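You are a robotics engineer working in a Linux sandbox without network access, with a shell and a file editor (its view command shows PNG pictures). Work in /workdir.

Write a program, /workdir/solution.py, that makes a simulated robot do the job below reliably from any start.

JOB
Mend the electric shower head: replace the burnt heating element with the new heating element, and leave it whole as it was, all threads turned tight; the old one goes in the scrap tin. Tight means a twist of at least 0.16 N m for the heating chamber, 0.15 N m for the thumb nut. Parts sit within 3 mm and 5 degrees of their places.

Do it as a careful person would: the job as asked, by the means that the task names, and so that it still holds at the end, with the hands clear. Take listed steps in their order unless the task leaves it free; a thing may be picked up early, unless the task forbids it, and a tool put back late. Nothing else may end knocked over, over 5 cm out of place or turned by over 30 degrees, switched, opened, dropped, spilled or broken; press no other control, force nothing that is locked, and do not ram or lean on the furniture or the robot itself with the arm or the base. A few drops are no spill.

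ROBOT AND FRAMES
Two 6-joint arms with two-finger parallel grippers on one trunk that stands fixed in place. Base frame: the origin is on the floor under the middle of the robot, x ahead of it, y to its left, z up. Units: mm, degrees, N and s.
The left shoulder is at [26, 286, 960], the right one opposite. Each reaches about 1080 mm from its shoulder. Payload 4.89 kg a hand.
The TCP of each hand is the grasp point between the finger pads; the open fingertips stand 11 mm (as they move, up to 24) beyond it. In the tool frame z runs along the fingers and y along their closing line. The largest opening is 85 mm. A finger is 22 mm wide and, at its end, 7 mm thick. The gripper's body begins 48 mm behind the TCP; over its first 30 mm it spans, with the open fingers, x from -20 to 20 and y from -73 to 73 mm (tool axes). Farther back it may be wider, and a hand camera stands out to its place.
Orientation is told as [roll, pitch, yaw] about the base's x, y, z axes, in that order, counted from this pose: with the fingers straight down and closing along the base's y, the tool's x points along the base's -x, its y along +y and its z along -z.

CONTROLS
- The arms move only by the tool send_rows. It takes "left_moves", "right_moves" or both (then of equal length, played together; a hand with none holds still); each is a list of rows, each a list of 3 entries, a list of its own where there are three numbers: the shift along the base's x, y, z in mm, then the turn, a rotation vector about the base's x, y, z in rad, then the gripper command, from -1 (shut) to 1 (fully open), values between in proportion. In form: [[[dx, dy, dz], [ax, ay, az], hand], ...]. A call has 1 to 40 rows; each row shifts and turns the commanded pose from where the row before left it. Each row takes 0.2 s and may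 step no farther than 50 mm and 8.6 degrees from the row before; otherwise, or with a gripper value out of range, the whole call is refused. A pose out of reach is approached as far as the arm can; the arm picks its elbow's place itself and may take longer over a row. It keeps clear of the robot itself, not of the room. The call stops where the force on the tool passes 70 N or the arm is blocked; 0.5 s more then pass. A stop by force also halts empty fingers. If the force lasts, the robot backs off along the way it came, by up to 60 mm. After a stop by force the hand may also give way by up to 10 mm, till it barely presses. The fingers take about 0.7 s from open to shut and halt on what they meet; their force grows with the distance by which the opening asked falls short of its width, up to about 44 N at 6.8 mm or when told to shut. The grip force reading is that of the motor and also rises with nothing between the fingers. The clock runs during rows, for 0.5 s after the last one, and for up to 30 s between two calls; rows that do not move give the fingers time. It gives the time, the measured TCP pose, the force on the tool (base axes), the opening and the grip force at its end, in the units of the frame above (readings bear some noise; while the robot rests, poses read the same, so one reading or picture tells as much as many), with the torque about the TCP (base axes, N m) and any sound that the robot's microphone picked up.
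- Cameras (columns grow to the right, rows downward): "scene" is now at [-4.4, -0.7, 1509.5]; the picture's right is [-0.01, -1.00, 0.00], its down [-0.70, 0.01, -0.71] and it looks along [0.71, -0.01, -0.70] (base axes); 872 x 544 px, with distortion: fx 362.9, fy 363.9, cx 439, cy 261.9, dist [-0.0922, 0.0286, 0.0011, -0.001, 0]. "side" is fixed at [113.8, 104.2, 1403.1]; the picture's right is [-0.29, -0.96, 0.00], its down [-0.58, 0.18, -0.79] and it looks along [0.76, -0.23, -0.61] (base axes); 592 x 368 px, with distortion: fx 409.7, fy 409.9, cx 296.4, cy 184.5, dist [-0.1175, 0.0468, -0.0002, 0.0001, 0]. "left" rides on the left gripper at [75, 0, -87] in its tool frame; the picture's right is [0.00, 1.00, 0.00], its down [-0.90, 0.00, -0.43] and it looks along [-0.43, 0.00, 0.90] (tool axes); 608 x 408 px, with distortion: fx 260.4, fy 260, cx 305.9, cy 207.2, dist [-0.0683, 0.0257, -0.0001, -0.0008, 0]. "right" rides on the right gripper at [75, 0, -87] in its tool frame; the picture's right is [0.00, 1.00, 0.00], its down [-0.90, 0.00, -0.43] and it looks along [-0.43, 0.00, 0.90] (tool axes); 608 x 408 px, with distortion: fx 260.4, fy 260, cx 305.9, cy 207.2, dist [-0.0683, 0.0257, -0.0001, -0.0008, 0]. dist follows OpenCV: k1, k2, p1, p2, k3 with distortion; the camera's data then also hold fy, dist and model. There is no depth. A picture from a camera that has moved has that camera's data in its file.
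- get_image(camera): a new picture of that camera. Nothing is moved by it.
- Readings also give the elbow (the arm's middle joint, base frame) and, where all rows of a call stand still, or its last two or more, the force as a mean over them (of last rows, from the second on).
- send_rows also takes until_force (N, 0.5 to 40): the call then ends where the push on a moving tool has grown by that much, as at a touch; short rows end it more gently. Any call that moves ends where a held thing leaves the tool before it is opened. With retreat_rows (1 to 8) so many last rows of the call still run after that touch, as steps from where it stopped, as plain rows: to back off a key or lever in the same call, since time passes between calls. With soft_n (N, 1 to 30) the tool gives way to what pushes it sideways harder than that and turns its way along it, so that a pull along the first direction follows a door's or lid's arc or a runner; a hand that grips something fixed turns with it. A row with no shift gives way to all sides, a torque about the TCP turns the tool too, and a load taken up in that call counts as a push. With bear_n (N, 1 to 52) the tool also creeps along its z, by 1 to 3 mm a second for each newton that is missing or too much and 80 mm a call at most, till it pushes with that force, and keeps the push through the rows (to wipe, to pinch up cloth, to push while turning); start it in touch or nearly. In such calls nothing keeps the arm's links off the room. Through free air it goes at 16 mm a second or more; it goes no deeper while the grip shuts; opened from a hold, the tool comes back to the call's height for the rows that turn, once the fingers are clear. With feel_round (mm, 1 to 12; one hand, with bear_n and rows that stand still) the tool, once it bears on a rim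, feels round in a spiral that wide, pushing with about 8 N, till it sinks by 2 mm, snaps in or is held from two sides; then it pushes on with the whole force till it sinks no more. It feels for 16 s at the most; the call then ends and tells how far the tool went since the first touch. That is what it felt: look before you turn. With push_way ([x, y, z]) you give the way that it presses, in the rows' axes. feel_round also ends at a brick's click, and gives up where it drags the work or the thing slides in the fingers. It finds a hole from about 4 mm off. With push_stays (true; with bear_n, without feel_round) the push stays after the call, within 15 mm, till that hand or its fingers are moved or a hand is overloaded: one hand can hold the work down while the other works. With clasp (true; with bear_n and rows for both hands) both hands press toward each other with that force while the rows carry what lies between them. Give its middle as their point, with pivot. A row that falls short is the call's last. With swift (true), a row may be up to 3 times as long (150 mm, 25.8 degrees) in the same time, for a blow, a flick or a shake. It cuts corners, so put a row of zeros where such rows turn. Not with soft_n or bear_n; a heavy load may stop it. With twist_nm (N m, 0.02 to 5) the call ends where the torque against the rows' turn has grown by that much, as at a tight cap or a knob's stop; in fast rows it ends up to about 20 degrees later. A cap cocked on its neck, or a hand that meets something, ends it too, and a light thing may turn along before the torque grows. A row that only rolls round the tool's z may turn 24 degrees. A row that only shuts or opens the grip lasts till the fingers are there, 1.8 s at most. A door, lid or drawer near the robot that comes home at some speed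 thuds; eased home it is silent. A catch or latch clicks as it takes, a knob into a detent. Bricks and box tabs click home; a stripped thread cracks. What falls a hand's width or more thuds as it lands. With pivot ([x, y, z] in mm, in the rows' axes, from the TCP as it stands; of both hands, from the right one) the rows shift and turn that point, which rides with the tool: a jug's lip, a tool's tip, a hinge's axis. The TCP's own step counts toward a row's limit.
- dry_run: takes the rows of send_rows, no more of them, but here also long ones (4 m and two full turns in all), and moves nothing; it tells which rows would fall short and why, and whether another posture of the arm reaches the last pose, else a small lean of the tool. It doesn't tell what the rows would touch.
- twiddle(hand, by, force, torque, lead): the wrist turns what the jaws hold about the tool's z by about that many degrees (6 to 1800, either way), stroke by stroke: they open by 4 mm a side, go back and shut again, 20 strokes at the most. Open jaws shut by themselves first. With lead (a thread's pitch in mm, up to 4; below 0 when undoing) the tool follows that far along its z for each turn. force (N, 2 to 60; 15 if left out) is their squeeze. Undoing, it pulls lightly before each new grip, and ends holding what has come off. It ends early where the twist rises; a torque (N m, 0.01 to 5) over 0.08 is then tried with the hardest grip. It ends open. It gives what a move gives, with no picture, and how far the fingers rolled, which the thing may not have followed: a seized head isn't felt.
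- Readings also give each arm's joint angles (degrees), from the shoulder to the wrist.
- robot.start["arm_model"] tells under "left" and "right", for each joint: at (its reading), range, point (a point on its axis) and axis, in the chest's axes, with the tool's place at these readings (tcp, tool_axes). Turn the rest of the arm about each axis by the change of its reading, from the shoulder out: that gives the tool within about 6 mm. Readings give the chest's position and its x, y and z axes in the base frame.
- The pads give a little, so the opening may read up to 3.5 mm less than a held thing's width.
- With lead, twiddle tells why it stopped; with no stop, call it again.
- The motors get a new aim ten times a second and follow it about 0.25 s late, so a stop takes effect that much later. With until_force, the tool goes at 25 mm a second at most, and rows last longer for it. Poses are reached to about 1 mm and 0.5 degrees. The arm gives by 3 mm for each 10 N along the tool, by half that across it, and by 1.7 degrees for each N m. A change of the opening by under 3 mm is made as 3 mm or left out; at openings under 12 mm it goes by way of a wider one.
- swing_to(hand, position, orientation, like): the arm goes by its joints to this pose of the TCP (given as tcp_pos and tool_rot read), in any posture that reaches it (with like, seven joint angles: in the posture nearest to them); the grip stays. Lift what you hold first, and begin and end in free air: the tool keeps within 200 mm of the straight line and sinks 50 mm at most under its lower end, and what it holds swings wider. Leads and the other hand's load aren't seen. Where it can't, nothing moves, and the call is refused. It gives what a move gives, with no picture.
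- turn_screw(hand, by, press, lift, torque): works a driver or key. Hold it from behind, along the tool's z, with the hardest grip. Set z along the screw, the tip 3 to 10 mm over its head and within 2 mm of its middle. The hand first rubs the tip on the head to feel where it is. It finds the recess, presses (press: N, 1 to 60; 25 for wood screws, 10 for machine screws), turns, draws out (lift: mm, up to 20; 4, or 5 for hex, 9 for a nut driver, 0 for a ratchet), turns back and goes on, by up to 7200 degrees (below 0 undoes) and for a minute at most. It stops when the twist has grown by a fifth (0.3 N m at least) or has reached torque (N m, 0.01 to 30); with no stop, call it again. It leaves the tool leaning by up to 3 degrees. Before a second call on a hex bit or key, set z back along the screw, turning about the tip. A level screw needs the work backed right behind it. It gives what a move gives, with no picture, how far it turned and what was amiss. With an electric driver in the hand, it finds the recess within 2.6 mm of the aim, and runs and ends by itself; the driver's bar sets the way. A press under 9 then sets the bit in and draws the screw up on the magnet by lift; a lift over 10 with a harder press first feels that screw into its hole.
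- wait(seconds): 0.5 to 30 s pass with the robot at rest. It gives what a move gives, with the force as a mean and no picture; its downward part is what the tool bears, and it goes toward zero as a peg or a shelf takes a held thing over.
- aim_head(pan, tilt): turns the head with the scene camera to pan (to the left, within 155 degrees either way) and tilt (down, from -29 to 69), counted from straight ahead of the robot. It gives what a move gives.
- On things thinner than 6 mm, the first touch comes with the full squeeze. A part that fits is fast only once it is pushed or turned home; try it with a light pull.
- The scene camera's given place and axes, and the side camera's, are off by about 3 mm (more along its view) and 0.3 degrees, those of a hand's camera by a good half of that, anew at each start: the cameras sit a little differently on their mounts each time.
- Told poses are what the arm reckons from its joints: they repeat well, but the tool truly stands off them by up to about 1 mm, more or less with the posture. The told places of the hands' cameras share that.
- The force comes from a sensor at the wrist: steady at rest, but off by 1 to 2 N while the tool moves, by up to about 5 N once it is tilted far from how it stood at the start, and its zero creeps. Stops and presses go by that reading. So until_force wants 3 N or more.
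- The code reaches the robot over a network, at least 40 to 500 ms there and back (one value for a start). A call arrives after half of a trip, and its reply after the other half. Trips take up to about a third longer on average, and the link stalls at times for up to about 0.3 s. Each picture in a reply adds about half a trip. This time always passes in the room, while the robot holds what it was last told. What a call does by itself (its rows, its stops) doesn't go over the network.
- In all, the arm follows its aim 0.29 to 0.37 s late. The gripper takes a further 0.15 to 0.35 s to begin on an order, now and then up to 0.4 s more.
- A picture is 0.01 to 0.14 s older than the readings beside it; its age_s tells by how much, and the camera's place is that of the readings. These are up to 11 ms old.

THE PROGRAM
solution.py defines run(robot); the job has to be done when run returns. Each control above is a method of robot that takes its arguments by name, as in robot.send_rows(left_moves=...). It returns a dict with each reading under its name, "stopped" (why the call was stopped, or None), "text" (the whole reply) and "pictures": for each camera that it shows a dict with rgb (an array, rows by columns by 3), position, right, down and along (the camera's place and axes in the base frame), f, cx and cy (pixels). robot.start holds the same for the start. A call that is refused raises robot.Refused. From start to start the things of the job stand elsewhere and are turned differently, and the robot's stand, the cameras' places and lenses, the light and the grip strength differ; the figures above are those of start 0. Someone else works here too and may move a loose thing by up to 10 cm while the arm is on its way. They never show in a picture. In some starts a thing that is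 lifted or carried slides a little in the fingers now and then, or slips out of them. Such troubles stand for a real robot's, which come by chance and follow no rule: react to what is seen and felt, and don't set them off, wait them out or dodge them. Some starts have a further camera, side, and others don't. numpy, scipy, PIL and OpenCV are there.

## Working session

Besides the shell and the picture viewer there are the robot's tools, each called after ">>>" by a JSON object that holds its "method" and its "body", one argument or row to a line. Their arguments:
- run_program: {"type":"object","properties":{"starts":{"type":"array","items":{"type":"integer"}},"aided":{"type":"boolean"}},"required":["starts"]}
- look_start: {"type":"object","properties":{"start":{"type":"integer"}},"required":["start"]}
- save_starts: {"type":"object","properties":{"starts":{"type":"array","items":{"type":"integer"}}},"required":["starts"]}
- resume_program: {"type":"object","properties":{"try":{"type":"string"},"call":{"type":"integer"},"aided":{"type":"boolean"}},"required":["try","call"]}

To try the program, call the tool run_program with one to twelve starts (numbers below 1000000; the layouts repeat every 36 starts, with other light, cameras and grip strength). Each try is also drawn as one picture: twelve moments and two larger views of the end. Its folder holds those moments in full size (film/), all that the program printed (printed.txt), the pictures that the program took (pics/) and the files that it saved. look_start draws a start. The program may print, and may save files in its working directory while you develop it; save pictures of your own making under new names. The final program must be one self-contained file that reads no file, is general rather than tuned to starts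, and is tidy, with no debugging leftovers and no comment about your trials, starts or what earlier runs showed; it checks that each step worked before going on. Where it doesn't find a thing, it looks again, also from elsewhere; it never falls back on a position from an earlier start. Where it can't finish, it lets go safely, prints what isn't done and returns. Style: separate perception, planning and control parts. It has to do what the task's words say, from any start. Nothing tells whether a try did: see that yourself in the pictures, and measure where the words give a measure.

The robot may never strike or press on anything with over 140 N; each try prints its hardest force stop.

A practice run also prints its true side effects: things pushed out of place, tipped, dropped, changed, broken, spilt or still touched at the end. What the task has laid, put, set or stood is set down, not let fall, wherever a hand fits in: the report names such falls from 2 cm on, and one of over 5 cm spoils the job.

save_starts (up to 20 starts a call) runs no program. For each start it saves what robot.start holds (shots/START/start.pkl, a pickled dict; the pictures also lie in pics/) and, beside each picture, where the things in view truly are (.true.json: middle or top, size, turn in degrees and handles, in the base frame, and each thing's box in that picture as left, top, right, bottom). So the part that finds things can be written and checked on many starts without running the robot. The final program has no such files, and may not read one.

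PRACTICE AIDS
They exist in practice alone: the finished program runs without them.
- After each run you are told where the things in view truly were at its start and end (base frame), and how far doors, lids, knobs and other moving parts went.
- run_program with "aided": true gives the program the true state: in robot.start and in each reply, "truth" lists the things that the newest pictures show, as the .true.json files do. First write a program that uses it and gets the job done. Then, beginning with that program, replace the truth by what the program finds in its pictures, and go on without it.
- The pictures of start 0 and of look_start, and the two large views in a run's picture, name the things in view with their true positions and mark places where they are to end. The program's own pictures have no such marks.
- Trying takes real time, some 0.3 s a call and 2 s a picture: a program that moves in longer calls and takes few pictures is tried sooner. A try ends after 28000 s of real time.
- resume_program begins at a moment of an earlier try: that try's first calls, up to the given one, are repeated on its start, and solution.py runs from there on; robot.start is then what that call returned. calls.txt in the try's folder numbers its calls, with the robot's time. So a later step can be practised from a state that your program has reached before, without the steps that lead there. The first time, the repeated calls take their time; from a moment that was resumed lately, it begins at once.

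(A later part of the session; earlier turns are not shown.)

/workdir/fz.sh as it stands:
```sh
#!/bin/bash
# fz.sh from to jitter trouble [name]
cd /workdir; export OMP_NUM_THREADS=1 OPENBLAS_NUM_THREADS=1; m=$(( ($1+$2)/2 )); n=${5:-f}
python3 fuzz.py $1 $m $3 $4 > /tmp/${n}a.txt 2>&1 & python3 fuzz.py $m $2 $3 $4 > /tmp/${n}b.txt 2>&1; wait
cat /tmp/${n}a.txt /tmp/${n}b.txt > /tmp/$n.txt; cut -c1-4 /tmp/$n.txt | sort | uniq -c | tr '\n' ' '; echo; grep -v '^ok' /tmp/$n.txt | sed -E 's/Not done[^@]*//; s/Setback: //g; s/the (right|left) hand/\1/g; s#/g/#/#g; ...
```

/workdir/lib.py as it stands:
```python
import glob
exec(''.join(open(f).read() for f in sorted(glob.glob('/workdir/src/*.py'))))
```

```bash
cd /workdir && cat fuzz.py | head -220; cat dev/log.py; cat dev/fake.py | head -80; cat sm.sh ctx.sh
```

```text
"""Kinematic stand-in for the robot: runs the whole job with true perception, to find planner dead ends."""
import sys,pickle,glob,time,traceback,os,ds
os.environ['OMP_NUM_THREADS']=os.environ['OPENBLAS_NUM_THREADS']='1'
import lib
from lib import *
MAPS=pickle.load(open('v/maps.pkl','rb')); W=None; VERB=False
def caller(n=2): return sys._getframe(n).f_code.co_name
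def where():
    f=sys._getframe(1); names=[]; part=''
    while f:
        if isinstance(f.f_locals.get('self'),Repair) and f.f_code.co_name not in('run','<lambda>','persist','bring'): names.append(f.f_code.co_name)
        if isinstance(f.f_locals.get('part'),Part): part=f.f_locals['part'].name.split()[-1 if 'element' not in f.f_locals['part'].name else 0]+':'
        f=f.f_back
    return part+'/'.join(names[::-1])
def note(s):
    W.notes.append(s)
    if VERB: print('   NOTE',s)
lib.print=lambda s:note(s[:70]+' @'+W.last)
class World: pass
class SimArm(Arm):
    def __init__(s,rig,hand):
        s.rig,s.hand=rig,hand; s.model=Kinematics(rig.readings,hand); s._pose=Arm.pose.fget(s); s._opening=85.; s.aim,s.asked,s.held_width=s._pose,85.,None
    pose=property(lambda s:s._pose); opening=property(lambda s:s._opening); lift=twist=0.0
    def tare(s): pass
    def ease(s): pass
    def open(s,o):
        s.asked=s._opening=min(o,85.); s.held_width=None
    def grip(s,width,squeeze=0.): s._opening=s.held_width=width; return True
    def tug(s): return caller()!='unscrew'
    def nudge(s,height,step=1.5,still=2):
        s.rig.heard='snap'
        if height>0: s.send([(UP*height,np.zeros(3))])
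    def feel(s,goal,force,step=5.):
        touch=force in(3.5,4.0)
        r=s.follow(s.model.glide(s.aim,goal.raised(9) if touch else goal,15.))
        return touch or bool(r)
    def send(s,steps,still=0,**o):
        poses=[]; p=s.aim; W.last=where()
        for a,b in steps: p=Pose(p.position+a,Rotation.from_rotvec(b).as_matrix()@p.axes); poses.append(p)
        if not poses: return None
        W.rows+=len(poses); pos,ax=np.array([q.position for q in poses]),np.array([q.axes for q in poses])
        ok=s.model.reaches(pos,ax,np.array([0,0,1,0,-12,0])); n=len(poses) if ok.all() else int(np.argmin(ok)); why=None if ok.all() else 'out of reach'
        if n:
            c,r=s.model.balls(pos[:n],ax[:n],s._opening,W.job.grasp if s.hand=='right' and s.held_width else None); other=s.rig.arms['left' if s.hand=='right' else 'right']
            g=gaps_to_balls(c,r,*other.balls())
            if g.min()<3 and 'stand_up' not in W.last: n=int(np.argmax(g<3)); why='meets other arm'
            if n:
                g=gaps_to_posts(c[:n],r,W.hard).min()
                if g<0: note('HIT leaflet %.0f %s @%s'%(g,s.hand,W.last))
                if caller(3)=='move' and caller(4) in('go','go_left','near_pipe','survey'):
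                    g=gaps_to_posts(c[:n],r,true_layout().posts()).min()
                    if g<-3: note('HIT thing %.0f %s @%s'%(g,s.hand,W.last))
                s.aim=poses[n-1]; s._pose=s.aim.shifted(W.rng.normal(0,.35,3))
        if VERB: print(s.hand[0],W.last,len(poses),s.aim.position.round(),round(s.aim.yaw),why or '')
        if why: note('STOP %s %s @%s'%(s.hand,why,W.last)); s.aim=s._pose
        return why
def true_layout():
    L=copy(W.job.layout); L.head=W.head; L.block=W.block; L.tin=W.tin; L.laid={p:W.laid.get(p,s) for p,s in L.laid.items()}; return L
class SimView:
    def __init__(s,pose): s.tool=pose
    def past(s,g): return s
    between=past
    def sees(s,xy):
        if s.tool is None: return True
        l=s.tool.local(at(xy,TABLE_Z+20))-(75,0,-87); z=l@(-.43,0,.9); return z>0 and abs(l[1]/z)<1.1 and -.75<l@(-.9,0,-.43)/z<.42
class SimRig(Rig):
    def __init__(s,robot): s.readings=dict(robot); s.arms={h:SimArm(s,h) for h in('left','right')}; s.heard=''; s.mount=None
    def first_views(s): return [SimView(None)]
    def look(s,c): return SimView(s.arms[c].pose if c=='right' else None)
    def face(s,xy): pass
lib.Rig=SimRig
def seen(spot): return Spot(spot.xy+W.rng.normal(0,.5,2),spot.yaw+W.rng.normal(0,.5),spot.tilt%180)
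def thing(shape):
    if shape in(BLOCK,SLOT,SPARE): return W.block
    if shape is TIN: return W.tin
    for d in(SHAPES,LYING_SHAPES):
        for p,sh in d.items():
            if sh is shape: return W.laid.get(p)
    return W.head
def f_near(view,shape,guess):
    t=thing(shape); return replace(seen(t),tilt=guess.tilt) if t and distance(t.xy,guess.xy)<9 and view.sees(t.xy) else None
def f_in(t,views,tiles): return seen(t) if t and len(tiles) and np.abs(np.array(tiles)-t.xy).max(1).min()<36 and any(v.sees(t.xy) for v in views) else None
lib.find_near=f_near; lib.find_within=lambda v,sh,tiles,others=():f_in(thing(sh),v,tiles); lib.find_head=lambda v,tiles,f:f_in(W.head,[v],tiles)
lib.find_part=lambda v,p,tiles:f_in(W.laid.get(p),[v],tiles); lib.calibrate=lambda v,h,f:(seen(W.head),None); lib.find_held=lambda v,g:g
lib.find_seated=lambda v,h,p:None if caller()=='locate' else 0.; lib.lies_in_tin=lambda v,t:OLD not in W.laid
def add(self,views):
    self.seen,self.wood,self.floor=W.map; _add(self,[])
_add=TableMap.add; TableMap.add=add
def spin(self,part):
    self.regrip(part,0.,clockwise=False); self.right.roll(self.right.roll_room()[0]*W.rng.random())
Repair.screw_on=spin
def wrapm(cls,name,before=None,after=None):
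    f=getattr(cls,name)
    def g(self,*a,**k):
        if before: before(self,*a)
        r=f(self,*a,**k)
        if after: after(self,*a)
        return r
    setattr(cls,name,g)
def put(self,top):
    if caller(3)=='lay_aside': W.laid[self.grasp.part]=copy(self.layout.laid[self.grasp.part])
wrapm(Repair,'let_go',before=put)
wrapm(Repair,'close_on',after=lambda self,g,p:W.laid.pop(g.part,None))
def drawn(self):
    if self.left.held_width and caller(3)=='shift_head':
        new=Spot(self.left.pose.point(W.in_left.position)[:2],W.head.yaw+wrap(self.left.pose.yaw-W.left_yaw)); note('drew %.0f mm %.0f deg'%(distance(new.xy,W.head.xy),wrap(new.yaw-W.head.yaw))); W.head=new
def held(self,pose): W.in_left=Pose(self.left.pose.local(W.head.pose.position),None); W.left_yaw=self.left.pose.yaw
wrapm(Bench,'release_head',before=drawn); wrapm(Bench,'close_on_pipe',after=held)
def free_place(xy,radius,but,least,most):
    L=true_layout(); posts=np.concatenate([L.posts(but),L.table.clutter]); 
    if but==('head',): posts=posts[np.linalg.norm(posts[:,:2]-xy,axis=1)>100]
    if but==('block',) or but==('tin',): posts=posts[np.linalg.norm(posts[:,:2]-xy,axis=1)>77]
    if W.job.left.held_width:
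        c,r=W.job.left.balls(); low=c[:,2]-r<TABLE_Z+60; posts=np.concatenate([posts,np.column_stack([c[low,:2],r[low],r[low]])])
    for _ in range(40):
        new=xy+heading(W.rng.uniform(0,360))*W.rng.uniform(least,most)
        if (np.linalg.norm(posts[:,:2]-new,axis=1)-posts[:,2]).min()>radius+W.margin and L.table.room_at(new)[0]>radius*.7+15: return new
    return xy
def meddle(key):
    def f(self,*a):
        k=key if key!='part' else a[0]
        if W.move==k or W.move=='block' and k is NEW and NEW in self.layout.in_block:
            t={'head':W.head,'tin':W.tin,'block':W.block}.get(W.move) or W.laid.get(k)
            if t:
                r={'head':62,'tin':70,'block':48}.get(W.move) or k.radius
                new=free_place(t.xy,r,(W.move,),60,100); note('moved %s %s>%s'%(getattr(W.move,'name',W.move),t.xy.round(),new.round())); t.xy=new; W.move=None
    return f
wrapm(Repair,'over_part',before=meddle('part')); wrapm(Repair,'scrap',before=meddle('tin')); wrapm(Bench,'hold_head',before=meddle('head'))
def slipping(name):
    def f(self,part):
        if W.slip==(name,part):
            W.slip=None; right=self.right; self.rise(self.layout.tallest+HEADROOM+self.grasp.foot[2]); xy=free_place(right.pose.position[:2],max(part.radius,part.height/2*(part in LYING_SHAPES)),(),0,130)
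            if np.any(xy!=right.pose.position[:2]):
                W.laid[part]=Spot(xy,W.rng.uniform(0,360),90*(not part.stands or part in RINGS or part is CHAMBER and W.rng.random()<.5)); right.held_width=None
                note('slip %s %s lying %s'%(part.name,xy.round(),W.laid[part].tilt)); raise Setback('slipped')
    return f
for n in('lay_aside','put_on','scrap','plug_in'): wrapm(Repair,n,before=slipping(n))
def flip(self,*a):
    if W.flip and self.grasp.part is NUT: W.flip=False; self.start_over(NUT,'slipped',True)
wrapm(Repair,'lower_into_place',before=flip)
wrapm(Repair,'lay_aside',before=lambda self,p:self.grasp.lean and note('slip: lean %d'%self.grasp.lean+' '*len(W.notes)))
_starts={}
def one(seed,jitter,trouble):
    global W
    W=World(); rng=W.rng=np.random.default_rng(seed); keys=sorted(MAPS); s=keys[seed%len(keys)]; m=MAPS[s]; W.notes=[]; W.rows=0; W.last=''; W.laid={}; W.margin=8
    if s not in _starts: _starts[s]={k:v for k,v in ds.start(s%36)[0].items() if k!='pictures'}
    seen_,wood,floor=(m[k].astype(float) for k in('seen','wood','floor'))
    for k,r in(('head',105),('tin',100)):
        near=(np.linalg.norm(TableMap.CELLS-m[k][0],axis=2)<r)&(floor<.4*seen_); wood[near]=seen_[near]
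    W.map=seen_,wood,floor
    W.head,W.block,W.tin=(Spot(m[k][0]+rng.uniform(-1,1,2)*jitter*a,m[k][1]+rng.uniform(-1,1)*jitter*b) for k,a,b in(('head',1,1),('block',1,1),('tin',.7,1)))
    lf=m['T'].get('leaflet'); W.hard=np.zeros((0,4)) if not lf else np.array([(*Spot(lf['xy'],lf['yaw']).point(a,-72+.55*z,0)[:2],4,TABLE_Z+z) for a in range(-185,186,20) for z in range(15,266,25)])
    W.move=W.slip=None
    if trouble==1: W.move=[NUT,SEAL,FACE,SIEVE,CHAMBER,'head','head','head','tin','block'][rng.integers(10)]
    if trouble==2: W.slip=[(n,p) for n in('lay_aside','put_on') for p in PARTS[:5]].__add__([('scrap',OLD),('plug_in',NEW)])[rng.integers(12)]
    if trouble==3: W.slip=[(n,p) for n in('lay_aside','put_on') for p in RINGS][rng.integers(4)]
    W.flip=trouble==4
    t=time.time(); W.job=Repair(_starts[s]); W.job.run()
    bad=any(n.startswith('Stopped') for n in W.notes); odd=[n for n in W.notes if not n.startswith(('Setback: slipped',)) and 'not where it had been' not in n]
    out=[]
    for n in odd:
        if n not in out: out.append(n)
    print('FAIL' if bad else 'warn' if any(not n.startswith(('moved','slip')) for n in odd) else 'ok  ',seed,'L%d'%(s%36),'%.0fs'%(time.time()-t),W.rows,' | '.join(out),flush=True)
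if __name__=='__main__':
    a,b,jitter,trouble=map(int,sys.argv[1:5]); VERB=a+1==b
    for seed in range(a,b): one(seed,jitter,trouble)

# ---------------- dev: logging and data set ----------------
import pickle, sys, traceback, time
_n=[0]
_out=open('log.txt','w',buffering=1); _print=print
def log(*a): _print(*a,file=_out)
def print(*a):
    _print('[%d]'%_calls[0],*a); log('SAY',*a)
    if str(a[0]).startswith('Stopped'): log(traceback.format_exc())
_init=Bench.__init__; _job=[]
def _keep(self,robot): _job.append(self); _init(self,robot)
Bench.__init__=_keep
def _where():
    f=sys._getframe(2); names=[]; part=''
    while f:
        s=f.f_locals.get('self')
        if type(s).__name__=='Repair' and f.f_code.co_name not in('run','go','<lambda>','persist','bring','look','pose_over','views_of'):
            names.append(f.f_code.co_name)
        p=f.f_locals.get('part')
        if isinstance(p,Part): part=p.name.split()[-1 if 'element' not in p.name else 0]+':'
        f=f.f_back
    return part+'/'.join(names[::-1])
_call=Rig.call; _last_truth={}; _calls=[0]
def _logged(self,control,**a):
    r=_call(self,control,**a); _calls[0]+=1
    h='left' if 'left_moves' in a else 'right'
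    if control=='send_rows':
        rows=a[h+'_moves']; d=np.sum([x[0] for x in rows],0); w=np.degrees(np.sum([x[1] for x in rows],0))
        o=' '.join('%s=%s'%(k[:4],v) for k,v in a.items() if 'moves' not in k)
        st=r['stopped'] or ''
        st='TOUCH' if 'changed by as much' in st else 'TWIST' if 'torque grew' in st else st and 'STOP '+st[:230]
        s='%3d %.0f %s %s n%d %s %s g%.0f %s > p%s y%.0f F%s T%.2f w%.1f %s %s'%(_calls[0],r['time'],_where(),h[0].upper(),len(rows),'d%s'%d.round(1).tolist() if np.abs(d).max()>.05 else '','w%s'%w.round().astype(int).tolist() if np.abs(w).max()>.5 else '',(rows[-1][2]+1)*42.5,o,r[h+'_tcp_pos'],r[h+'_tool_rot'][2],r[h+'_wrist_force'],r[h+'_ft_torque'][2],r[h+'_gripper_width'],'HEARD '+str(r['heard']) if r.get('heard') else '',st)
        log(' '.join(s.replace(', ',',').split()))
        odd=[k for k in r if not k.startswith(('time','left_','right_','chest','head','text','stopped','pictures','truth','heard','right joints','left joints'))]
        if odd: log('      ODD',{k:r[k] for k in odd})
    return r
Rig.call=_logged
_view=Rig.view; _truth={}
def _saved(self,camera,picture):
    v=_view(self,camera,picture); truth=self.readings.get('truth') or []
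    v.truth={t['name']:t for t in truth}; _n[0]+=1; _truth.update(v.truth)
    job=_job[-1]
    L=job.layout; where=_where()
    rec=dict(camera=camera,where=where,pic={**picture,'rgb':cv2.imencode('.png',picture['rgb'])[1]},truth=v.truth,mount=self.mount,
        arms={h:(a.pose.position,a.pose.axes,a.opening,*a.balls()) for h,a in self.arms.items()},
        fitted=[p.name for p in L.fitted],laid={p.name:s.xy for p,s in L.laid.items()},held=job.grasp and job.grasp.part.name,foot=job.grasp and job.grasp.foot,
        head=L.head and (L.head.xy,L.head.yaw),block=L.block and (L.block.xy,L.block.yaw),tin=L.tin and (L.tin.xy,L.tin.yaw),hold=bool(job.left.held_width))
    pickle.dump(rec,open('d%03d.pkl'%_n[0],'wb'))
    line=''
    for name,t in v.truth.items():
        c=np.array(t.get('centre',t.get('top')),float); old=_last_truth.get(name)
        if job.grasp and name==job.grasp.part.name:
            p=self.arms['right'].pose; line+=' | HELD foot %s tilt %s spin %s'%(((c-p.position)@p.axes+[0,0,job.grasp.part.height/2]).round(1).tolist(),t.get('tilt'),round(wrap(t.get('yaw',0)-p.yaw)))
        elif old is not None and (np.abs(old[0]-c)[:2 if 'tin' in name else 3].max()>1.5 or abs((old[1] or 0)-(t.get('tilt') or 0))>2):
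            line+=' | NOW %s %s tilt %s yaw %s'%(name,c.tolist(),t.get('tilt'),t.get('yaw'))
        _last_truth[name]=(c,t.get('tilt'))
    log(('%3d PIC d%03d %s %s%s'%(_calls[0],_n[0],camera,where,line)).replace(', ',','))
    return v
Rig.view=_saved
def _fmt(x):
    if isinstance(x,Spot):
        best=min(_truth.values(),key=lambda t:distance(t.get('centre',t.get('top')),x.xy),default=None)
        return 'Spot(%.1f,%.1f,%.1f%s)'%(*x.xy,x.yaw,' tilt%d'%x.tilt*bool(x.tilt))+(' true %s %s %s'%(best['name'],best.get('centre',best.get('top'))[:2],best.get('yaw')) if best else '')
    if isinstance(x,Grasp): return 'foot%s'%x.foot.round(1).tolist()
    if isinstance(x,tuple): return ' '.join(_fmt(y) for y in x)
    if isinstance(x,np.ndarray): return str(x.round(4).tolist())
    return '%.1f'%x if isinstance(x,float) else str(x)
_depth=[0]
def _spy(name):
    f=globals()[name]
    def g(*a,**k):
        t=time.process_time(); _depth[0]+=1
        try: r=f(*a,**k)
        finally: _depth[0]-=1
        if not _depth[0]: log(('    = %s %s (%.1fs)'%(name,_fmt(r),time.process_time()-t)).replace(', ',','))
        return r
    globals()[name]=g
for _name in ('find_near','find_part','find_within','find_head','calibrate','find_held','find_seated','lies_in_tin'): _spy(_name)
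_route=Planner.route; _nr=[0]
def _route2(self,arm,goal,grasp=None,wanted=14.0):
    r=_route(self,arm,goal,grasp,wanted)
    if r is None and _nr[0]<12:
        _nr[0]+=1; L=self.layout
        pickle.dump(dict(hand=arm.hand,goal=(goal.position,goal.axes),wanted=wanted,obst=L.obstacles(),tallest=L.tallest,
            grasp=grasp and (grasp.part.name,grasp.foot,grasp.lean),arms={a.hand:(a.pose.position,a.pose.axes,a.opening) for a in (self.left,self.right)}),open('noway%02d.pkl'%_nr[0],'wb'))
        log('    NOWAY %d'%_nr[0],arm.hand,_where(),goal.position.round(),self.gaps(arm,[arm.pose,goal],arm.opening,grasp).round(1))
    return r
Planner.route=_route2

# ---------------- dev: troubles made on purpose ----------------
import os
_start=int(os.getcwd().rsplit('start',1)[-1]) if 'start' in os.getcwd() else 0
_FAKE=eval(open('/workdir/dev/fake_plan.txt').read()).get(_start,())
log('FAKE',_start,_FAKE)
_release=Bench.release_head; _done=set()
def _push(self):
    if 'head' in _FAKE and 'head' not in _done and self.left.held_width and OLD in self.layout.in_tin:
        _done.add('head'); d=_FAKE['head']; way=heading(self.planner.outward(self.layout.head.xy)+d[1])*d[0]
        self.left.follow(self.left.model.glide(self.left.aim,self.left.aim.shifted(at(way,0)),5.0))
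    _release(self)
Bench.release_head=_push
_lay=Repair.lay_aside
def _lay2(self,part):
    _lay(self,part); key='far '+part.name
    if key in _FAKE and key not in _done:
        _done.add(key); L=self.layout; spot=L.laid[part]; g=Grasp.planned(part,25.0); self.release_head()
        posts=L.obstacles(but=(part,)); sh=self.right.model.shoulder
        c=[xy for xy in grid(spot.xy,260,260,8).reshape(-1,2) if _FAKE[key]<distance(xy,sh)<_FAKE[key]+25 and (np.linalg.norm(posts[:,:2]-xy,axis=1)-posts[:,2]).min()>part.radius+25 and L.table.room_at(xy)[0]>part.radius+20]
        self.right.open(part.width+24)
        for xy in sorted(c,key=lambda xy:distance(xy,spot.xy))[:200:5]:
            y0,g0=self.planner.best_yaw(lambda yaw:[g.over(spot.xy,h,yaw) for h in(0,50,136)],part.width+24,but=(part,))
            y1,g1=self.planner.best_yaw(lambda yaw:[g.over(xy,h,yaw) for h in(0,50,136)],part.width+24,but=(part,))
            if min(g0,g1)>8: break
        else: return log('no far place')
        self.go(g.over(spot.xy,95,y0)); self.close_on(g,spot.pose); L.take(part); self.rise(16+part.hang,6.0)
        self.go(self.grasp.over(xy,20,y1)); self.right.feel(self.grasp.over(xy,-9,y1),3.5,2.5); self.let_go(part.height+10); L.laid[part]=spot
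        log('FAKE moved',part.name,spot.xy,xy)
Repair.lay_aside=_lay2
if 'short' in _FAKE:
    _in=Planner.in_reach
    Planner.in_reach=lambda self,xy,h:_in(self,xy+_FAKE['short']*heading(self.outward(xy)),h)
_go=Bench.go
def _go2(self,goal):
    w=_where(); key=self.grasp and 'slip '+self.grasp.part.name
    if key in _FAKE and key not in _done and _FAKE[key][0] in w and distance(goal.position,self.right.aim.position)>40:
        _done.add(key); right=self.right; poses=[]; here=right.aim
        for c in self.planner.route(right,goal,self.grasp): poses+=right.model.glide(here,c,32.0); here=c
        far=[distance(p.position,right.aim.position)/distance(goal.position,right.aim.position) for p in poses]
        k=next(i for i,f in enumerate(far) if f>=_FAKE[key][1])
        if k: right.follow(poses[:k])
        right.held_width=None; right.asked=self.grasp.part.width+10; right.follow(poses[k:k+3]); right.grip(0)
        right.held_width=None
        raise Setback('FAKE slip')
    _go(self,goal)
Bench.go=_go2
def _toppling(name):
    f=getattr(Repair,name)
    def g(self,part):
        key='topple '+part.name
        if key in _FAKE and key not in _done and _FAKE[key][0]==name:
            _done.add(key); right=self.right; self.release_head(); real=self.grasp
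            self.grasp=Grasp.planned(FACE); spot=Spot(*self.planner.resting_place(self.grasp)); self.grasp=real; self.planner.tried_places.pop()
            tilt=45 if part is CHAMBER else 25
            for way in _FAKE[key][1]+np.array([0,30,-30,60,-60,90,-90,120,-120,180]):
                way=way+self.planner.outward(spot.xy); rot=turn(UP,way)@turn(LEFTWARD,tilt)
                foot=at(spot.xy-25*heading(way),TABLE_Z+(20 if part is CHAMBER else 6))
                ok=[p for p in (real.around(Pose(foot,rot),way+f) for f in (0,180)) if self.planner.gaps(right,[p,p.advanced(-70)],part.width+30).min()>5 and self.planner.route(right,p,real)]
                if ok: break
            self.go(ok[0]); right.open(85); self.grasp=None; right.move([right.aim.advanced(-70)])
            raise Setback('FAKE topple')
        f(self,part)
    setattr(Repair,name,g)
for _name in ('lay_aside','put_on','scrap','plug_in'): _toppling(_name)
def _dropping(name):
    f=getattr(Repair,name)
    def g(self,part):
        key='drop '+part.name
        if key in _FAKE and key not in _done and _FAKE[key][0]==name:
            _done.add(key); right=self.right; _,off,way=_FAKE[key]
            if name!='lay_aside': self.over_head(part)
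            p=self.grasp.over(self.layout.head.xy+off*heading(way),self.layout.head_top+16,right.aim.yaw); right.move([p])
            right.held_width=None; right.asked=part.width+10; right.follow([p.raised(5),p.raised(10),p.raised(15)]); right.grip(0); right.held_width=None
            raise Setback('FAKE drop')
        f(self,part)
    setattr(Repair,name,g)
for _name in ('lay_aside','put_on','scrap','plug_in'): _dropping(_name)
_lower=Repair.lower_into_place
def _lower2(self,*a):
#!/bin/bash
# sm.sh RUN: one summary per try
cd /workdir; for r in runs/$1_start*; do echo "== ${r#runs/} $(tail -1 $r/calls.txt|cut -d' ' -f1,2) seated: $(grep '= find_seated' $r/log.txt | awk '{print $3}' | tr '\n' ' ')tin: $(grep '= lies_in' $r/log.txt | awk '{print substr($3,1,1)}' | tr -d '\n') None: $(grep -o '= find_[a-z]* None' $r/log.txt | cut -c8-11 | tr '\n' ',') wind $(grep -c wind_in $r/log.txt) pecks $(grep 'lower_into_place R' $r/log.txt | grep -c 'unti=4') $(grep 'tighten R' $r/log.txt | awk '{for(i=1;i<=NF;i++) if($i ~ /^T-?[0-9]/) t=$i; split($3,a,":"); last[a[1]]=t; n[a[1]]++} END{for(k in last) printf "%s %s n%d; ",k,last[k],n[k]}') $(grep -o 'HEARD.*' $r/log.txt | cut -c7-30 | tr -d ' '| tr '\n' ',') $(grep -c SAY $r/log.txt)say $(grep -c STOP $r/log.txt)stop"; done
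#!/bin/bash
# ctx.sh RUN from to [width]
awk -v a=$2 -v b=$3 '/^ *[0-9]+ /{n=$1} n>=a && n<=b' /workdir/runs/$1/log.txt | grep -v -E '^(Traceback|  File|    [a-z~^]|During|Setback|Failure|Blocked|$)' | sed -E 's/ F\[[^]]*\] T[-0-9.]+//; s/ (true .*) \([0-9.]+s\)/ \1/' | cut -c1-${4:-200}
```

```bash
cd /workdir && python3 fuzz.py 80 81 25 0 2>&1 | tail -20; cat lib.py; sed -n 80,120p dev/fake.py; cat dev/fake_plan.txt
```

```text
l survey 10 [ 450.  420. 1080.] 0 
r survey 3 [ 355. -557. 1045.] -25 
r survey/seek_head/seek/views_of/go 5 [ 445. -598.  960.] -25 
r survey/measure_head/go 9 [ 472. -610.  960.] -80 
r survey/measure_head/go 22 [ 472. -610.  960.] -260 
r survey/measure_head/go 11 [ 472. -610.  900.] 10 
r survey/measure_head/go 22 [ 472. -610.  900.] -170 
r survey/seek_thing/seek/views_of/go 25 [ 507. -257.  960.] 20 
r survey/seek_thing/seek/views_of/go 13 [ 507. -744.  960.] -36 
r nut:take_off/over_head/shift_head/go 1 [ 506. -745.  960.] -36 
   NOTE Stopped: the left hand cannot reach the shower head's pipe. Not done:  @nut:take_off/over_head/shift_head/go
FAIL 80 L27 0s 121 Stopped: the left hand cannot reach the shower head's pipe. Not done:  @nut:take_off/over_head/shift_head/go
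import glob
exec(''.join(open(f).read() for f in sorted(glob.glob('/workdir/src/*.py'))))
def _lower2(self,*a):
    key='askew '+self.grasp.part.name
    if key in _FAKE and key not in _done:
        _done.add(key); self.grasp.foot=self.grasp.foot+_FAKE[key]
    _lower(self,*a)
Repair.lower_into_place=_lower2
_lay3=Repair.lay_aside
def _lay4(self,part):
    lays=self.grasp.lays; _lay3(self,part); key='flip '+part.name
    if key in _FAKE and key not in _done:
        _done.add(key); self.layout.laid[part].tilt=180
    elif lays and _FAKE.get(key)=='lose' and 'lose'+key not in _done:
        _done.add('lose'+key); self.layout.take(part); raise Setback('FAKE lost')
Repair.lay_aside=_lay4
{440: {'drop seal ring': ('lay_aside', 28, 0), 'drop thumb nut': ('put_on', 0, 0)}, 441: {'drop thumb nut': ('lay_aside', 0, 0), 'drop seal ring': ('put_on', 0, 0)}, 442: {'drop thumb nut': ('lay_aside', 30, 90), 'drop seal ring': ('put_on', 6, 90)}, 443: {'drop seal ring': ('lay_aside', 0, 0), 'askew seal ring': (-4.4, 0, 6.6)}, 444: {'drop spray face': ('lay_aside', 0, 0), 'drop sieve disc': ('lay_aside', 0, 0), 'askew seal ring': (4, 0, 0)}, 445: {'drop heating chamber': ('lay_aside', 0, 0), 'drop sieve disc': ('put_on', 3, 0)}, 446: {'drop burnt heating element': ('scrap', 0, 0)}, 447: {'drop new heating element': ('plug_in', 0, 0)}, 448: {'drop heating chamber': ('put_on', 0, 0), 'drop spray face': ('put_on', 3, 0)}, 449: {'drop thumb nut': ('lay_aside', 3, 200), 'drop seal ring': ('lay_aside', 3, 200)}, 450: {'askew thumb nut': (4, 0, 0), 'askew sieve disc': (4, 0, 0)}, 451: {'askew heating chamber': (4, 0, 0), 'askew new heating element': (3, 0, 0), 'askew spray face': (4, 0, 0)}, 460: {'flip thumb nut': 1}, 461: {'flip thumb nut': 1, 'flip seal ring': 1}, 462: {'flip thumb nut': 1},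 463: {'flip seal ring': 'lose'}, 464: {'flip thumb nut': 'lose'}, 465: {'flip seal ring': 'lose', 'flip thumb nut': 'lose'}, 466: {'flip thumb nut': 'lose'}, 467: {'flip seal ring': 'lose', 'flip thumb nut': 'lose'}, 468: {'flip seal ring': 'lose', 'flip thumb nut': 'lose'}}
```

```bash
cd /workdir && (timeout 570 ./fz.sh 0 72 0 1 | head -20)
```

```text
      1 FAIL      69 ok         2 warn 
warn 0 L0 8s 1229 moved head [816. -71.]>[891. -96.] | drew 16 mm 0 deg
warn 50 L2 6s 1206 moved head [ 828. -134.]>[ 866. -184.] | drew 14 mm 0 deg
FAIL 64 L16 1s 183 moved head [ 606. -518.]>[ 664. -567.] | Stopped: left cannot reach the shower head's pipe. @nut:take_off/over_head/shift_head/go
```

```bash
cd /workdir && ls runs | wc -l; grep -h -o 'Setback: .*' runs/*/printed.txt | sort | uniq -c | sort -rn | head -50; grep -h 'Stopped' runs/02[4-9]*/printed.txt runs/03*/printed.txt | cut -c1-150
```

```text
158
     45 Setback: the right hand has no free way.
     20 Setback: FAKE drop.
     18 Setback: what the right hand held has slipped out.
     16 Setback: FAKE slip.
     12 Setback: the left hand was stopped on its way.
      9 Setback: the thumb nut did not go into its place.
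      9 Setback: FAKE lost.
      8 Setback: the sieve disc was not where it had been.
      7 Setback: the seal ring was not where it had been.
      7 Setback: the fingers missed the thumb nut.
      6 Setback: the shower head's pipe was not where it had been.
      6 Setback: FAKE topple.
      5 Setback: the spray face was not seen from close by.
      5 Setback: the seal ring may have leant on the spray face's hub.
      5 Setback: the new heating element was not seen from close by.
      5 Setback: the fingers missed the heating chamber.
      4 Setback: the thumb nut was not where it had been.
      3 Setback: the thumb nut may have leant on the spray face's hub.
      3 Setback: the spray face was not where it had been.
      2 Setback: the thumb nut is upside down.
      2 Setback: the shower head was moved
      2 Setback: the new heating element does not go on
      1 Setback: the thumb nut did not meet the table.
      1 Setback: the spray face did not go into its place.
      1 Setback: the sieve disc did not go into its place.
      1 Setback: the seal ring was not down on its seat.
      1 Setback: the seal ring did not meet the table.
      1 Setback: the seal ring did not go into its place.
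      1 Setback: the heating chamber was not seen from close by.
      1 Setback: the fingers missed the sieve disc.
      1 Setback: the burnt heating element was not seen from close by.
Stopped: the right hand has no free way. Not done: scrap the burnt heating element, plug in the new heating element, put back the heating chamber, put
Stopped: the right hand has no free way. Not done: take off the thumb nut, take off the seal ring, take off the spray face, take off the sieve disc, t
[181] Stopped: the right hand has no free way. Not done: scrap the burnt heating element, plug in the new heating element, put back the heating chambe
[31] Stopped: the left hand cannot reach the shower head's pipe. Not done: take off the thumb nut, take off the seal ring, take off the spray face, ta
[125] Stopped: the thumb nut is nowhere to be seen. Not done: take off the thumb nut, take off the seal ring, take off the spray face, take off the si
[487] Stopped: the seal ring did not meet the table. Not done: put back the seal ring, put back the thumb nut.
[156] Stopped: the spray face is nowhere to be seen. Not done: take off the spray face, take off the sieve disc, take off the heating chamber, scrap t
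[1681] Stopped: the thumb nut did not go into its place. Not done: put back the thumb nut.
[162] Stopped: the thumb nut is nowhere to be seen. Not done: take off the thumb nut, take off the seal ring, take off the spray face, take off the si
[802] Stopped: the fingers missed the thumb nut. Not done: put back the thumb nut.
[128] Stopped: the thumb nut is nowhere to be seen. Not done: take off the thumb nut, take off the seal ring, take off the spray face, take off the si
```

```bash
cd /workdir && grep -l 'not where it had been' runs/*/printed.txt | while read f; do echo "$(dirname $f | cut -d/ -f2) $(grep 'not where' $f | sed 's/Setback: the//; s/was not where it had been.//' | tr '\n' ' ')"; done
```

```text
020_start108 [211]  shower head's pipe  
022_start18 [244]  shower head's pipe  
022_start20 [209]  shower head's pipe  
022_start7 [241]  shower head's pipe  
023_start20 [221]  shower head's pipe  [302]  sieve disc  [363]  thumb nut  
024_start300  seal ring  
024_start304  spray face  
025_start312 [299]  seal ring  
025_start315 [268]  sieve disc  
025_start321 [297]  seal ring  
026_start403 [292]  seal ring  
026_start410 [280]  spray face  
026_start426 [267]  sieve disc  
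026_start431 [279]  spray face  
027_start442 [287]  sieve disc  [391]  seal ring  [403]  seal ring  
027_start443 [273]  sieve disc  
028_start509  thumb nut  
028_start510  thumb nut  
029_start442 [292]  sieve disc  
029_start460 [313]  seal ring  [415]  thumb nut  
029_start463 [208]  shower head's pipe  
029_start467 [273]  sieve disc  
030_start521 [277]  sieve disc  
```

```bash
cd /workdir && ./ctx.sh 029_start463 195 216 220; echo; ./ctx.sh 030_start521 262 285 220
```

```text
195 465 new:pick_up R n3 d[0.0,0.0,16.0] g0 > p[654.1,1.8,827.4] y-9 w24.8
196 467 new:pick_up R n3 d[0.0,0.0,38.0] g0 > p[653.9,1.6,865.4] y-9 w24.8
197 PIC d035 right new:pick_up | HELD foot [1.0,0.3,61.9] tilt 0 spin -26
    = find_held foot[0.3,-0.3,62.4] (0.0s)
    = find_near Spot(653.5,1.7,-35.3) true new heating element [653.0,2.0] -35.0
198 472 new:g/g/plug_in/over_head/_go2 R n15 d[212.8,-178.4,3.2] w[0,0,70] g0 > p[866.5,-177.1,869.1] y60 w24.8
199 476 new:g/g/plug_in/over_head/hold_head/near_pipe L n16 d[276.7,-517.9,-183.1] w[-14,-48,-26] g40 > p[726.1,-98.4,895.8] y-29 w40.3
200 478 new:g/g/plug_in/over_head/hold_head/near_pipe L n1 d[0.6,0.5,1.1] g40 > p[727.3,-98.3,896.8] y-29 w40.3
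201 PIC d036 right new:g/g/plug_in/over_head/hold_head | HELD foot [0.3,0.6,62.4] tilt 1 spin -25
    = find_held foot[0.2,-0.1,62.9] (0.0s)
    = find_near Spot(866.6,-176.7,150.3) true new heating element [866.0,-177.0] 35.0
202 485 new:g/g/plug_in/over_head/hold_head/close_on_pipe L n28 d[58.6,-32.3,-120.2] g40 unti=12.0 > p[786.3,-131.5,777.0] y-29 w40.3
203 487 new:g/g/plug_in/over_head/hold_head/close_on_pipe L n2 g0 > p[786.3,-131.5,776.9] y-29 w0.0
204 489 new:g/g/plug_in/over_head/hold_head/close_on_pipe/_push/release_head L n2 g40 > p[786.3,-131.4,776.9] y-29 w40.0
205 492 new:g/g/plug_in/over_head/hold_head/close_on_pipe/_push/release_head L n10 d[-58.3,32.8,120.2] g40 > p[728.2,-98.1,897.1] y-29 w40.0
206 496 new:g/g/plug_in/over_head/hold_head/close_on_pipe/_push/release_head/go_left L n16 d[-278.0,518.7,182.8] w[13,48,26] g40 > p[449.7,419.5,1079.9] y-0 w40.0
207 499 new:g/g/plug_in/over_head/hold_head/close_on_pipe/seek_head/seek/_go2 R n9 d[-28.5,-9.0,91.6] w[0,0,-44] g0 > p[838.1,-185.8,960.7] y17 w24.8
208 PIC d037 right new:g/g/plug_in/over_head/hold_head/close_on_pipe/seek_head/seek | NOW shower body [881.0,-213.0,765.0] tilt 0 yaw -29.0 | HELD foot [1.2,0.2,62.2] tilt 0 spin -26
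    = find_held foot[-0.0,-0.0,62.9] (0.0s)
    = find_head Spot(895.9,-221.8,150.4) true shower body [881.0,-213.0] -29.0
SAY Setback: the shower head's pipe was not where it had been.
209 504 new:g/g/plug_in/over_head/_go2 R n11 d[57.9,-36.4,-91.1] w[0,0,44] g0 > p[895.8,-222.1,869.9] y60 w24.8
210 509 new:g/g/plug_in/over_head/hold_head/near_pipe L n17 d[306.2,-562.5,-183.1] w[-14,-47,-26] g40 > p[754.9,-143.3,896.8] y-30 w40.0
211 510 new:g/g/plug_in/over_head/hold_head/near_pipe L n1 d[1.3,0.8,0.1] g40 > p[756.4,-141.8,897.8] y-30 w40.0
212 PIC d038 right new:g/g/plug_in/over_head/hold_head | HELD foot [-0.0,0.2,62.3] tilt 0 spin -25
    = find_held foot[0.0,-0.4,63.3] (0.0s)
    = find_near Spot(895.7,-221.6,150.5) true new heating element [896.0,-222.0] 35.0
213 517 new:g/g/plug_in/over_head/hold_head/close_on_pipe L n28 d[58.0,-33.0,-120.2] g40 unti=12.0 > p[815.6,-175.5,777.2] y-30 w40.0
214 519 new:g/g/plug_in/over_head/hold_head/close_on_pipe L n2 g0 > p[815.6,-175.3,777.1] y-30 w20.9
215 522 new:g/g/plug_in/over_head/_go2 R n8 d[-0.0,0.5,0.4] w[0,0,-64] g0 > p[896.3,-221.7,870.0] y-4 w24.8
216 PIC d039 right new:g/g/plug_in/over_head | HELD foot [1.3,-0.3,62.5] tilt 0 spin -26
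    = find_held foot[0.1,-0.2,63.0] (0.0s)
    = find_near Spot(895.5,-221.5,150.5) true new heating element [895.0,-222.0] -29.0

262 512 disc:pick_up R n2 g46 > p[816.6,-72.8,897.7] y131 w46.0
263 516 disc:pick_up/over_part/hover/_go2 R n14 d[84.0,-323.5,-92.0] g46 > p[901.0,-396.3,805.8] y131 w46.0
264 PIC d042 right disc:pick_up/over_part/hover | NOW sieve disc [887.0,-390.0,747.0] tilt 0 yaw 21.0
    = find_near Spot(896.8,-395.0,-158.7) true sieve disc [887.0,-390.0] 21.0
265 518 disc:pick_up/close_on R n8 d[-3.4,1.1,-36.1] g46 unti=8.0 > p[897.5,-394.8,770.1] y131 w46.0
266 520 disc:pick_up/close_on R n2 g0 > p[897.5,-395.2,769.8] y131 w0.0
267 522 disc:pick_up/close_on R n2 g38 > p[897.5,-395.3,769.8] y131 w38.0
SAY Setback: the fingers missed the sieve disc.
268 524 get_clear/rise R n10 d[0.0,0.0,144.1] g38 > p[897.5,-395.1,913.5] y131 w38.0
269 526 disc:pick_up R n2 g46 > p[897.5,-395.1,913.7] y131 w46.0
270 527 disc:pick_up/over_part/hover/_go2 R n4 d[0.0,0.0,-108.0] w[0,0,30] g46 > p[897.2,-395.0,806.0] y160 w46.0
271 PIC d043 right disc:pick_up/over_part/hover | NOW sieve disc [827.0,-364.0,747.0] tilt 0 yaw 20.0
    = find_near None (0.0s)
272 533 disc:pick_up/over_part/seek_part/seek/_go2 R n24 d[-30.0,-0.9,154.0] w[0,0,-158] g46 > p[868.3,-395.7,959.9] y2 w46.0
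273 534 disc:pick_up/over_part/seek_part/seek/_go2 R n1 d[-1.4,-0.2,0.1] w[0,0,-1] g46 > p[866.7,-395.4,959.3] y2 w46.0
274 PIC d044 right disc:pick_up/over_part/seek_part/seek
    = find_part Spot(826.2,-364.7,0.0) true sieve disc [827.0,-364.0] 20.0
275 537 disc:pick_up/over_part/seek_part/seek/find/_go2 R n11 d[-52.9,58.5,0.0] w[0,0,-68] g46 > p[813.0,-336.3,960.0] y-66 w46.0
276 538 disc:pick_up/over_part/seek_part/seek/find/_go2 R n1 d[0.9,-1.0,0.0] g46 > p[814.1,-337.6,960.0] y-66 w46.0
277 PIC d045 right disc:pick_up/over_part/seek_part/seek/find
    = find_part Spot(826.5,-365.2,-0.0) true sieve disc [827.0,-364.0] 20.0
SAY Setback: the sieve disc was not where it had been.
278 542 disc:pick_up/over_part/hover/_go2 R n17 d[12.6,-27.9,-154.0] w[0,0,90] g46 > p[826.8,-365.3,806.2] y24 w46.0
279 PIC d046 right disc:pick_up/over_part/hover
    = find_near Spot(826.2,-364.8,-0.1) true sieve disc [827.0,-364.0] 20.0
280 544 disc:pick_up/close_on R n8 d[-0.3,0.4,-36.1] g46 unti=8.0 > p[826.2,-365.5,770.3] y24 w46.0
281 546 disc:pick_up/close_on R n2 g0 > p[826.3,-365.5,770.5] y24 w21.2
282 547 disc:pick_up R n3 d[0.0,0.0,16.0] g0 > p[825.8,-365.3,786.3] y24 w21.2
283 553 disc:g/g/put_on/over_head/_go2 R n25 d[-9.2,292.7,116.6] w[0,0,-158] g0 > p[818.3,-72.0,902.1] y-134 w20.8
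284 554 disc:g/g/put_on/over_head/_go2 R n1 d[-1.3,-0.2,0.4] g0 > p[816.4,-71.9,902.8] y-134 w20.8
285 PIC d047 right disc:g/g/put_on/over_head | HELD foot [-0.4,-0.2,28.8] tilt 0 spin -1
    = find_held foot[-0.0,-0.2,28.1] (0.0s)
    = find_near Spot(816.5,-72.5,-158.4) true new heating element [817.0,-72.0] 24.0
```

```bash
cd /workdir && grep -l 'slipped out' runs/*/printed.txt | while read f; do d=$(dirname $f); echo "$(echo $d | cut -d/ -f2) $(grep -B1 'SAY Setback: what the' $d/log.txt 2>/dev/null | head -1 | cut -d' ' -f1-5 | cut -c1-90) :: $(grep -v FAKE $f | sed 's/Setback: //; s/what the right hand held has //; s/Not done.*//' | tr '\n' ' ' | cut -c1-200)"; done; echo; grep -H Stopped runs/02[5-9]*/printed.txt runs/03*/printed.txt | cut -c6-110
```

```text
022_start19 234 549 chamber:put_on/over_head/_go2 R n19 :: [234] slipped out. 
022_start4 158 338 chamber:take_off/rise R n4 :: [158] slipped out. [294] the heating chamber was not seen from close by. [389] Stopped: the heating chamber is nowhere to be seen.  
025_start316 105 250 face:lay_aside R n14 :: [105] slipped out. 
025_start317 270 577 disc:put_on/over_head R n10 :: [270] slipped out. 
026_start421 121 284 disc:lay_aside R n13 :: [121] slipped out. [134] slipped out. [252] slipped out. 
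027_start442 366 800 ring:g/g/put_on/over_head/_go2 R n11 :: [103] the thumb nut may have leant on the spray face's hub. [287] the sieve disc was not where it had been. [358] the seal ring may have leant on the spray face's hub. [366] slipped out. [391] the sea
028_start509  :: slipped out. the thumb nut was not where it had been. 
029_start460 284 591 face:pick_up R n3 :: [284] slipped out. [313] the seal ring was not where it had been. [415] the thumb nut was not where it had been. 
029_start464 340 710 nut:g/g/put_on/over_head/_go2 R n11 :: [340] slipped out. [567] the thumb nut did not go into its place. 
029_start467 301 591 face:g/g/put_on/over_head/_go2 R n11 :: [273] the sieve disc was not where it had been. [301] slipped out. [417] slipped out. [646] the thumb nut did not go into its place. [658] slipped out. 
030_start461 81 190 nut:_lay4/g/g/_lay2/lay_aside/_go2 R n13 :: [81] slipped out. [128] Stopped: the thumb nut is nowhere to be seen.  
030_start520 102 222 face:take_off/rise R n6 :: [102] slipped out. 
030_start522 283 616 face:g/g/put_on/over_head/_go2 R n10 :: [283] slipped out. [299] slipped out. 

025_start302/printed.txt:[181] Stopped: the right hand has no free way. Not done: scrap the burnt heating
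025_start320/printed.txt:[31] Stopped: the left hand cannot reach the shower head's pipe. Not done: take 
027_start441/printed.txt:[125] Stopped: the thumb nut is nowhere to be seen. Not done: take off the thumb
027_start442/printed.txt:[487] Stopped: the seal ring did not meet the table. Not done: put back the seal
027_start444/printed.txt:[156] Stopped: the spray face is nowhere to be seen. Not done: take off the spra
027_start449/printed.txt:[1681] Stopped: the thumb nut did not go into its place. Not done: put back the 
029_start441/printed.txt:[162] Stopped: the thumb nut is nowhere to be seen. Not done: take off the thumb
029_start461/printed.txt:[802] Stopped: the fingers missed the thumb nut. Not done: put back the thumb nu
030_start461/printed.txt:[128] Stopped: the thumb nut is nowhere to be seen. Not done: take off the thumb
```

```bash
cd /workdir && ./ctx.sh 030_start461 78 128 170 | grep -v '_go2 R' | head -70; cat t_ring3.py; cat dset.py | head -40
```

```text
78 186 nut:take_off R n6 d[0.0,0.0,12.0] g0 > p[770.1,-17.2,899.0] y-174 w25.6
79 187 nut:take_off/rise R n1 d[0.0,0.0,2.3] g0 > p[770.0,-17.1,901.0] y-174 w25.6
80 188 nut:take_off/rise R n1 d[0.1,0.2,-2.0] g0 > p[770.2,-17.2,898.8] y-174 w25.6
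SAY Setback: what the right hand held has slipped out.
82 192 get_clear R n2 g41 > p[810.9,-97.9,899.0] y148 w41.2
83 193 get_clear/rise R n1 d[0.0,0.0,14.6] g41 > p[810.5,-98.0,913.6] y148 w41.2
 85 PIC d016 right nut:locate/seek_part/seek | NOW thumb nut [802.0,-63.0,752.0] tilt 90 yaw 27.0
    = find_part Spot(796.3,-66.0,-57.9 tilt90) true thumb nut [802.0,-63.0] 27.0
 87 PIC d017 right nut:locate/seek_part/seek/find
    = find_part None (0.6s)
    = find_near None (0.0s)
 89 PIC d018 right nut:locate/seek_part/seek/find
    = find_part None (0.7s)
    = find_near None (0.0s)
 92 PIC d019 right nut:locate/seek_part/seek/find
    = find_part None (0.7s)
    = find_near None (0.0s)
 95 PIC d020 right nut:locate/seek_part/seek/find
    = find_part None (0.7s)
    = find_near None (0.0s)
 97 PIC d021 right nut:locate/seek_part/seek/find
    = find_part None (0.7s)
    = find_near None (0.0s)
 99 PIC d022 right nut:locate/seek_part/seek
    = find_part None (2.0s)
    = find_near None (0.0s)
101 PIC d023 right nut:locate/seek_part/seek
    = find_part None (2.0s)
    = find_near None (0.0s)
102 243 nut:locate/seek_part/seek/_push/release_head L n2 g40 > p[683.8,20.0,776.8] y-23 w40.0
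103 246 nut:locate/seek_part/seek/_push/release_head L n10 d[-61.6,26.0,120.2] g40 > p[621.9,45.6,896.3] y-23 w40.0
104 249 nut:locate/seek_part/seek/_push/release_head/go_left L n13 d[-172.0,374.5,183.1] w[10,48,20] g40 > p[449.6,420.4,1080.5] y-0 w40.0
107 PIC d024 right nut:locate/seek_part/seek
    = find_part None (3.4s)
    = find_near None (0.0s)
109 PIC d025 right nut:locate/seek_part/seek
    = find_part None (3.5s)
    = find_near None (0.0s)
111 PIC d026 right nut:locate/seek_part/seek
    = find_part None (3.4s)
    = find_near None (0.0s)
114 PIC d027 right nut:locate/seek_part/seek
    = find_part None (3.6s)
116 PIC d028 right nut:locate/seek_part/seek
    = find_part None (2.3s)
118 PIC d029 right nut:locate/seek_part/seek
    = find_part None (3.2s)
    = find_near None (0.0s)
120 PIC d030 right nut:locate/seek_part/seek
    = find_part None (3.5s)
    = find_near None (0.0s)
122 PIC d031 right nut:locate/seek_part/seek
    = find_part None (2.6s)
124 PIC d032 right nut:locate/seek_part/seek
    = find_part None (2.4s)
126 PIC d033 right nut:locate/seek_part/seek
    = find_part None (3.4s)
128 PIC d034 right nut:locate/seek_part/seek
    = find_part None (3.1s)
SAY Stopped: the thumb nut is nowhere to be seen. Not done: take off the thumb nut, take off the seal ring, take off the spray face, take off the sieve disc, take off the
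                        ~~~~~~~~~^^^^^^^^^^^^^^^^^^^^^^^
<run_path>.Failure: the thumb nut is nowhere to be seen
import os; os.environ['OMP_NUM_THREADS']=os.environ['OPENBLAS_NUM_THREADS']='1'
import dset,pickle,glob,sys,random
from lib import *
P={p.name:p for p in PARTS}; R=NUT.radius
class Fac:
    def __init__(s,ang,al): s.a=np.radians(ang); s.al=al
    def strokes(s,eye):
        a=s.a[:]; 
        return np.array([[(x+d,R*np.sin(t),R+R*np.cos(t)) for d in(-.2,.2)] for t in a for x in s.al if (eye[1]-R*np.sin(t))*np.sin(t)+(eye[2]-R-R*np.cos(t))*np.cos(t)>.3*np.linalg.norm(eye)]).reshape(-1,2,3)
    def hides(s,p,e): return np.zeros(len(p),bool)
b=LYING_SHAPES[NUT]
V={'now':b,'f7x4':replace(b,pieces=(b.pieces[0],Fac(np.arange(-45,46,15),(-4.5,-1.5,1.5,4.5)))),'f9x5':replace(b,pieces=(b.pieces[0],Fac(np.arange(-48,49,12),(-5,-2.5,0,2.5,5)))),
 'f7x3':replace(b,pieces=(b.pieces[0],Fac(np.arange(-45,46,15),(-4,0,4))))}
def sc(v,shape,xy):
    out=[]
    for p in likely_places(v,shape,[xy],2):
        s,spot=match(v,shape,Spot(p),0.6)
        if stands_out(v,shape,spot.pose)>.5: out.append((float(s),distance(spot.xy,xy),spot.yaw))
    return max(out,default=(0,0,0))
edge=sys.argv[1]=='edge'
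fs=sorted(glob.glob('runs/029*/d0*.pkl')+glob.glob('runs/027_start441/d0*.pkl')) if edge else random.Random(1).sample(sorted(glob.glob('runs/02[567]*/d*.pkl')),700)
res=[]
for f in fs:
    r=dset.load(f)
    if r['camera']!='right' or not r['tin']: continue
    t=r['truth'].get(NUT.name)
    if not t or t['centre'][2]>756 or r['held'] or (t.get('tilt')==90)!=edge: continue
    v=dset.view(r).correct(r['mount']); xy=np.array(t['centre'][:2])
    if not v.in_picture(at(xy,745),-10) or v.pixel_size(at(xy,745))>1.5 or v.read(v.map('clear'),v.project(at(xy,750)[None]))[0]<1: continue
    L=Layout(None,Spot(*r['head']),Spot(*r['block']),Spot(*r['tin']),[P[n] for n in r['fitted']],{P[n]:Spot(x) for n,x in r['laid'].items() if n!=NUT.name})
    w=v.between(L.posts()); st=sc(w,SHAPES[NUT],xy)
    res.append((st,[sc(w,s,xy) for s in V.values()],t['yaw']))
for i,k in enumerate(V):
    s=np.array([r[1][i] for r in res]); st=np.array([r[0] for r in res]); dy=np.abs(wrap(s[:,2]-np.array([r[2] for r in res])-90,180))
    win=(s[:,0]>LIKE)&(s[:,0]>st[:,0])
    print(sys.argv[1],k,len(s),'lying wins',win.sum(),'good',(win&(s[:,1]<5)&(dy<10)).sum(),'standing wins',((st[:,0]>LIKE)&~win).sum(),'pct',np.percentile(s[:,0],[10,50,90,98]).round(2))
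import pickle, glob, cv2, numpy as np, os
def load(f):
    r=pickle.load(open(f,'rb')); r['pic']['rgb']=cv2.imdecode(r['pic']['rgb'],1); r['bgr']=r['pic']['rgb'][...,::-1].copy(); r['file']=f; return r
def files(run): return sorted(glob.glob('runs/%s*/d*.pkl'%run))
def view(r,L=None):
    import lib
    L=L or lib
    arms={h:(L.Pose(a[0],a[1]),a[2],a[3],a[4]) for h,a in r['arms'].items()}
    return L.View(r['pic'],arms,r['camera'] if r['camera'] in arms else None)
def crop(r,v,point,half,size=360):
    u=v.project(np.array(point,float)); s=size/2/half
    M=np.array([[s,0,size/2-s*u[0]],[0,s,size/2-s*u[1]]])
    return cv2.warpAffine(r['bgr'],M,(size,size),flags=cv2.INTER_CUBIC),M
```

```bash
cd /workdir && cat t_crop.py && python3 t_crop.py 4 45 'thumb nut' 030_start461/d016 030_start461/d017 030_start461/d018 030_start461/d019 030_start461/d020 030_start461/d021 030_start461/d022 030_start461/d024
```

```text
import dset,sys,cv2,numpy as np
# t_crop.py cols half name run/dNNN...
cols,half,name=int(sys.argv[1]),int(sys.argv[2]),sys.argv[3]; ims=[]
for f in sys.argv[4:]:
    r=dset.load('runs/%s.pkl'%f); t=[t for n,t in r['truth'].items() if name in n]
    if not t: continue
    v=dset.view(r); im,M=dset.crop(r,v,t[0]['centre'],half,320); cv2.putText(im,'%s t%s'%(f[4:],t[0].get('tilt')),(3,14),0,.5,(255,0,0),1); ims.append(im)
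while len(ims)%cols: ims.append(ims[0]*0)
cv2.imwrite('v/a.png',np.vstack([np.hstack(ims[i:i+cols]) for i in range(0,len(ims),cols)]))
```

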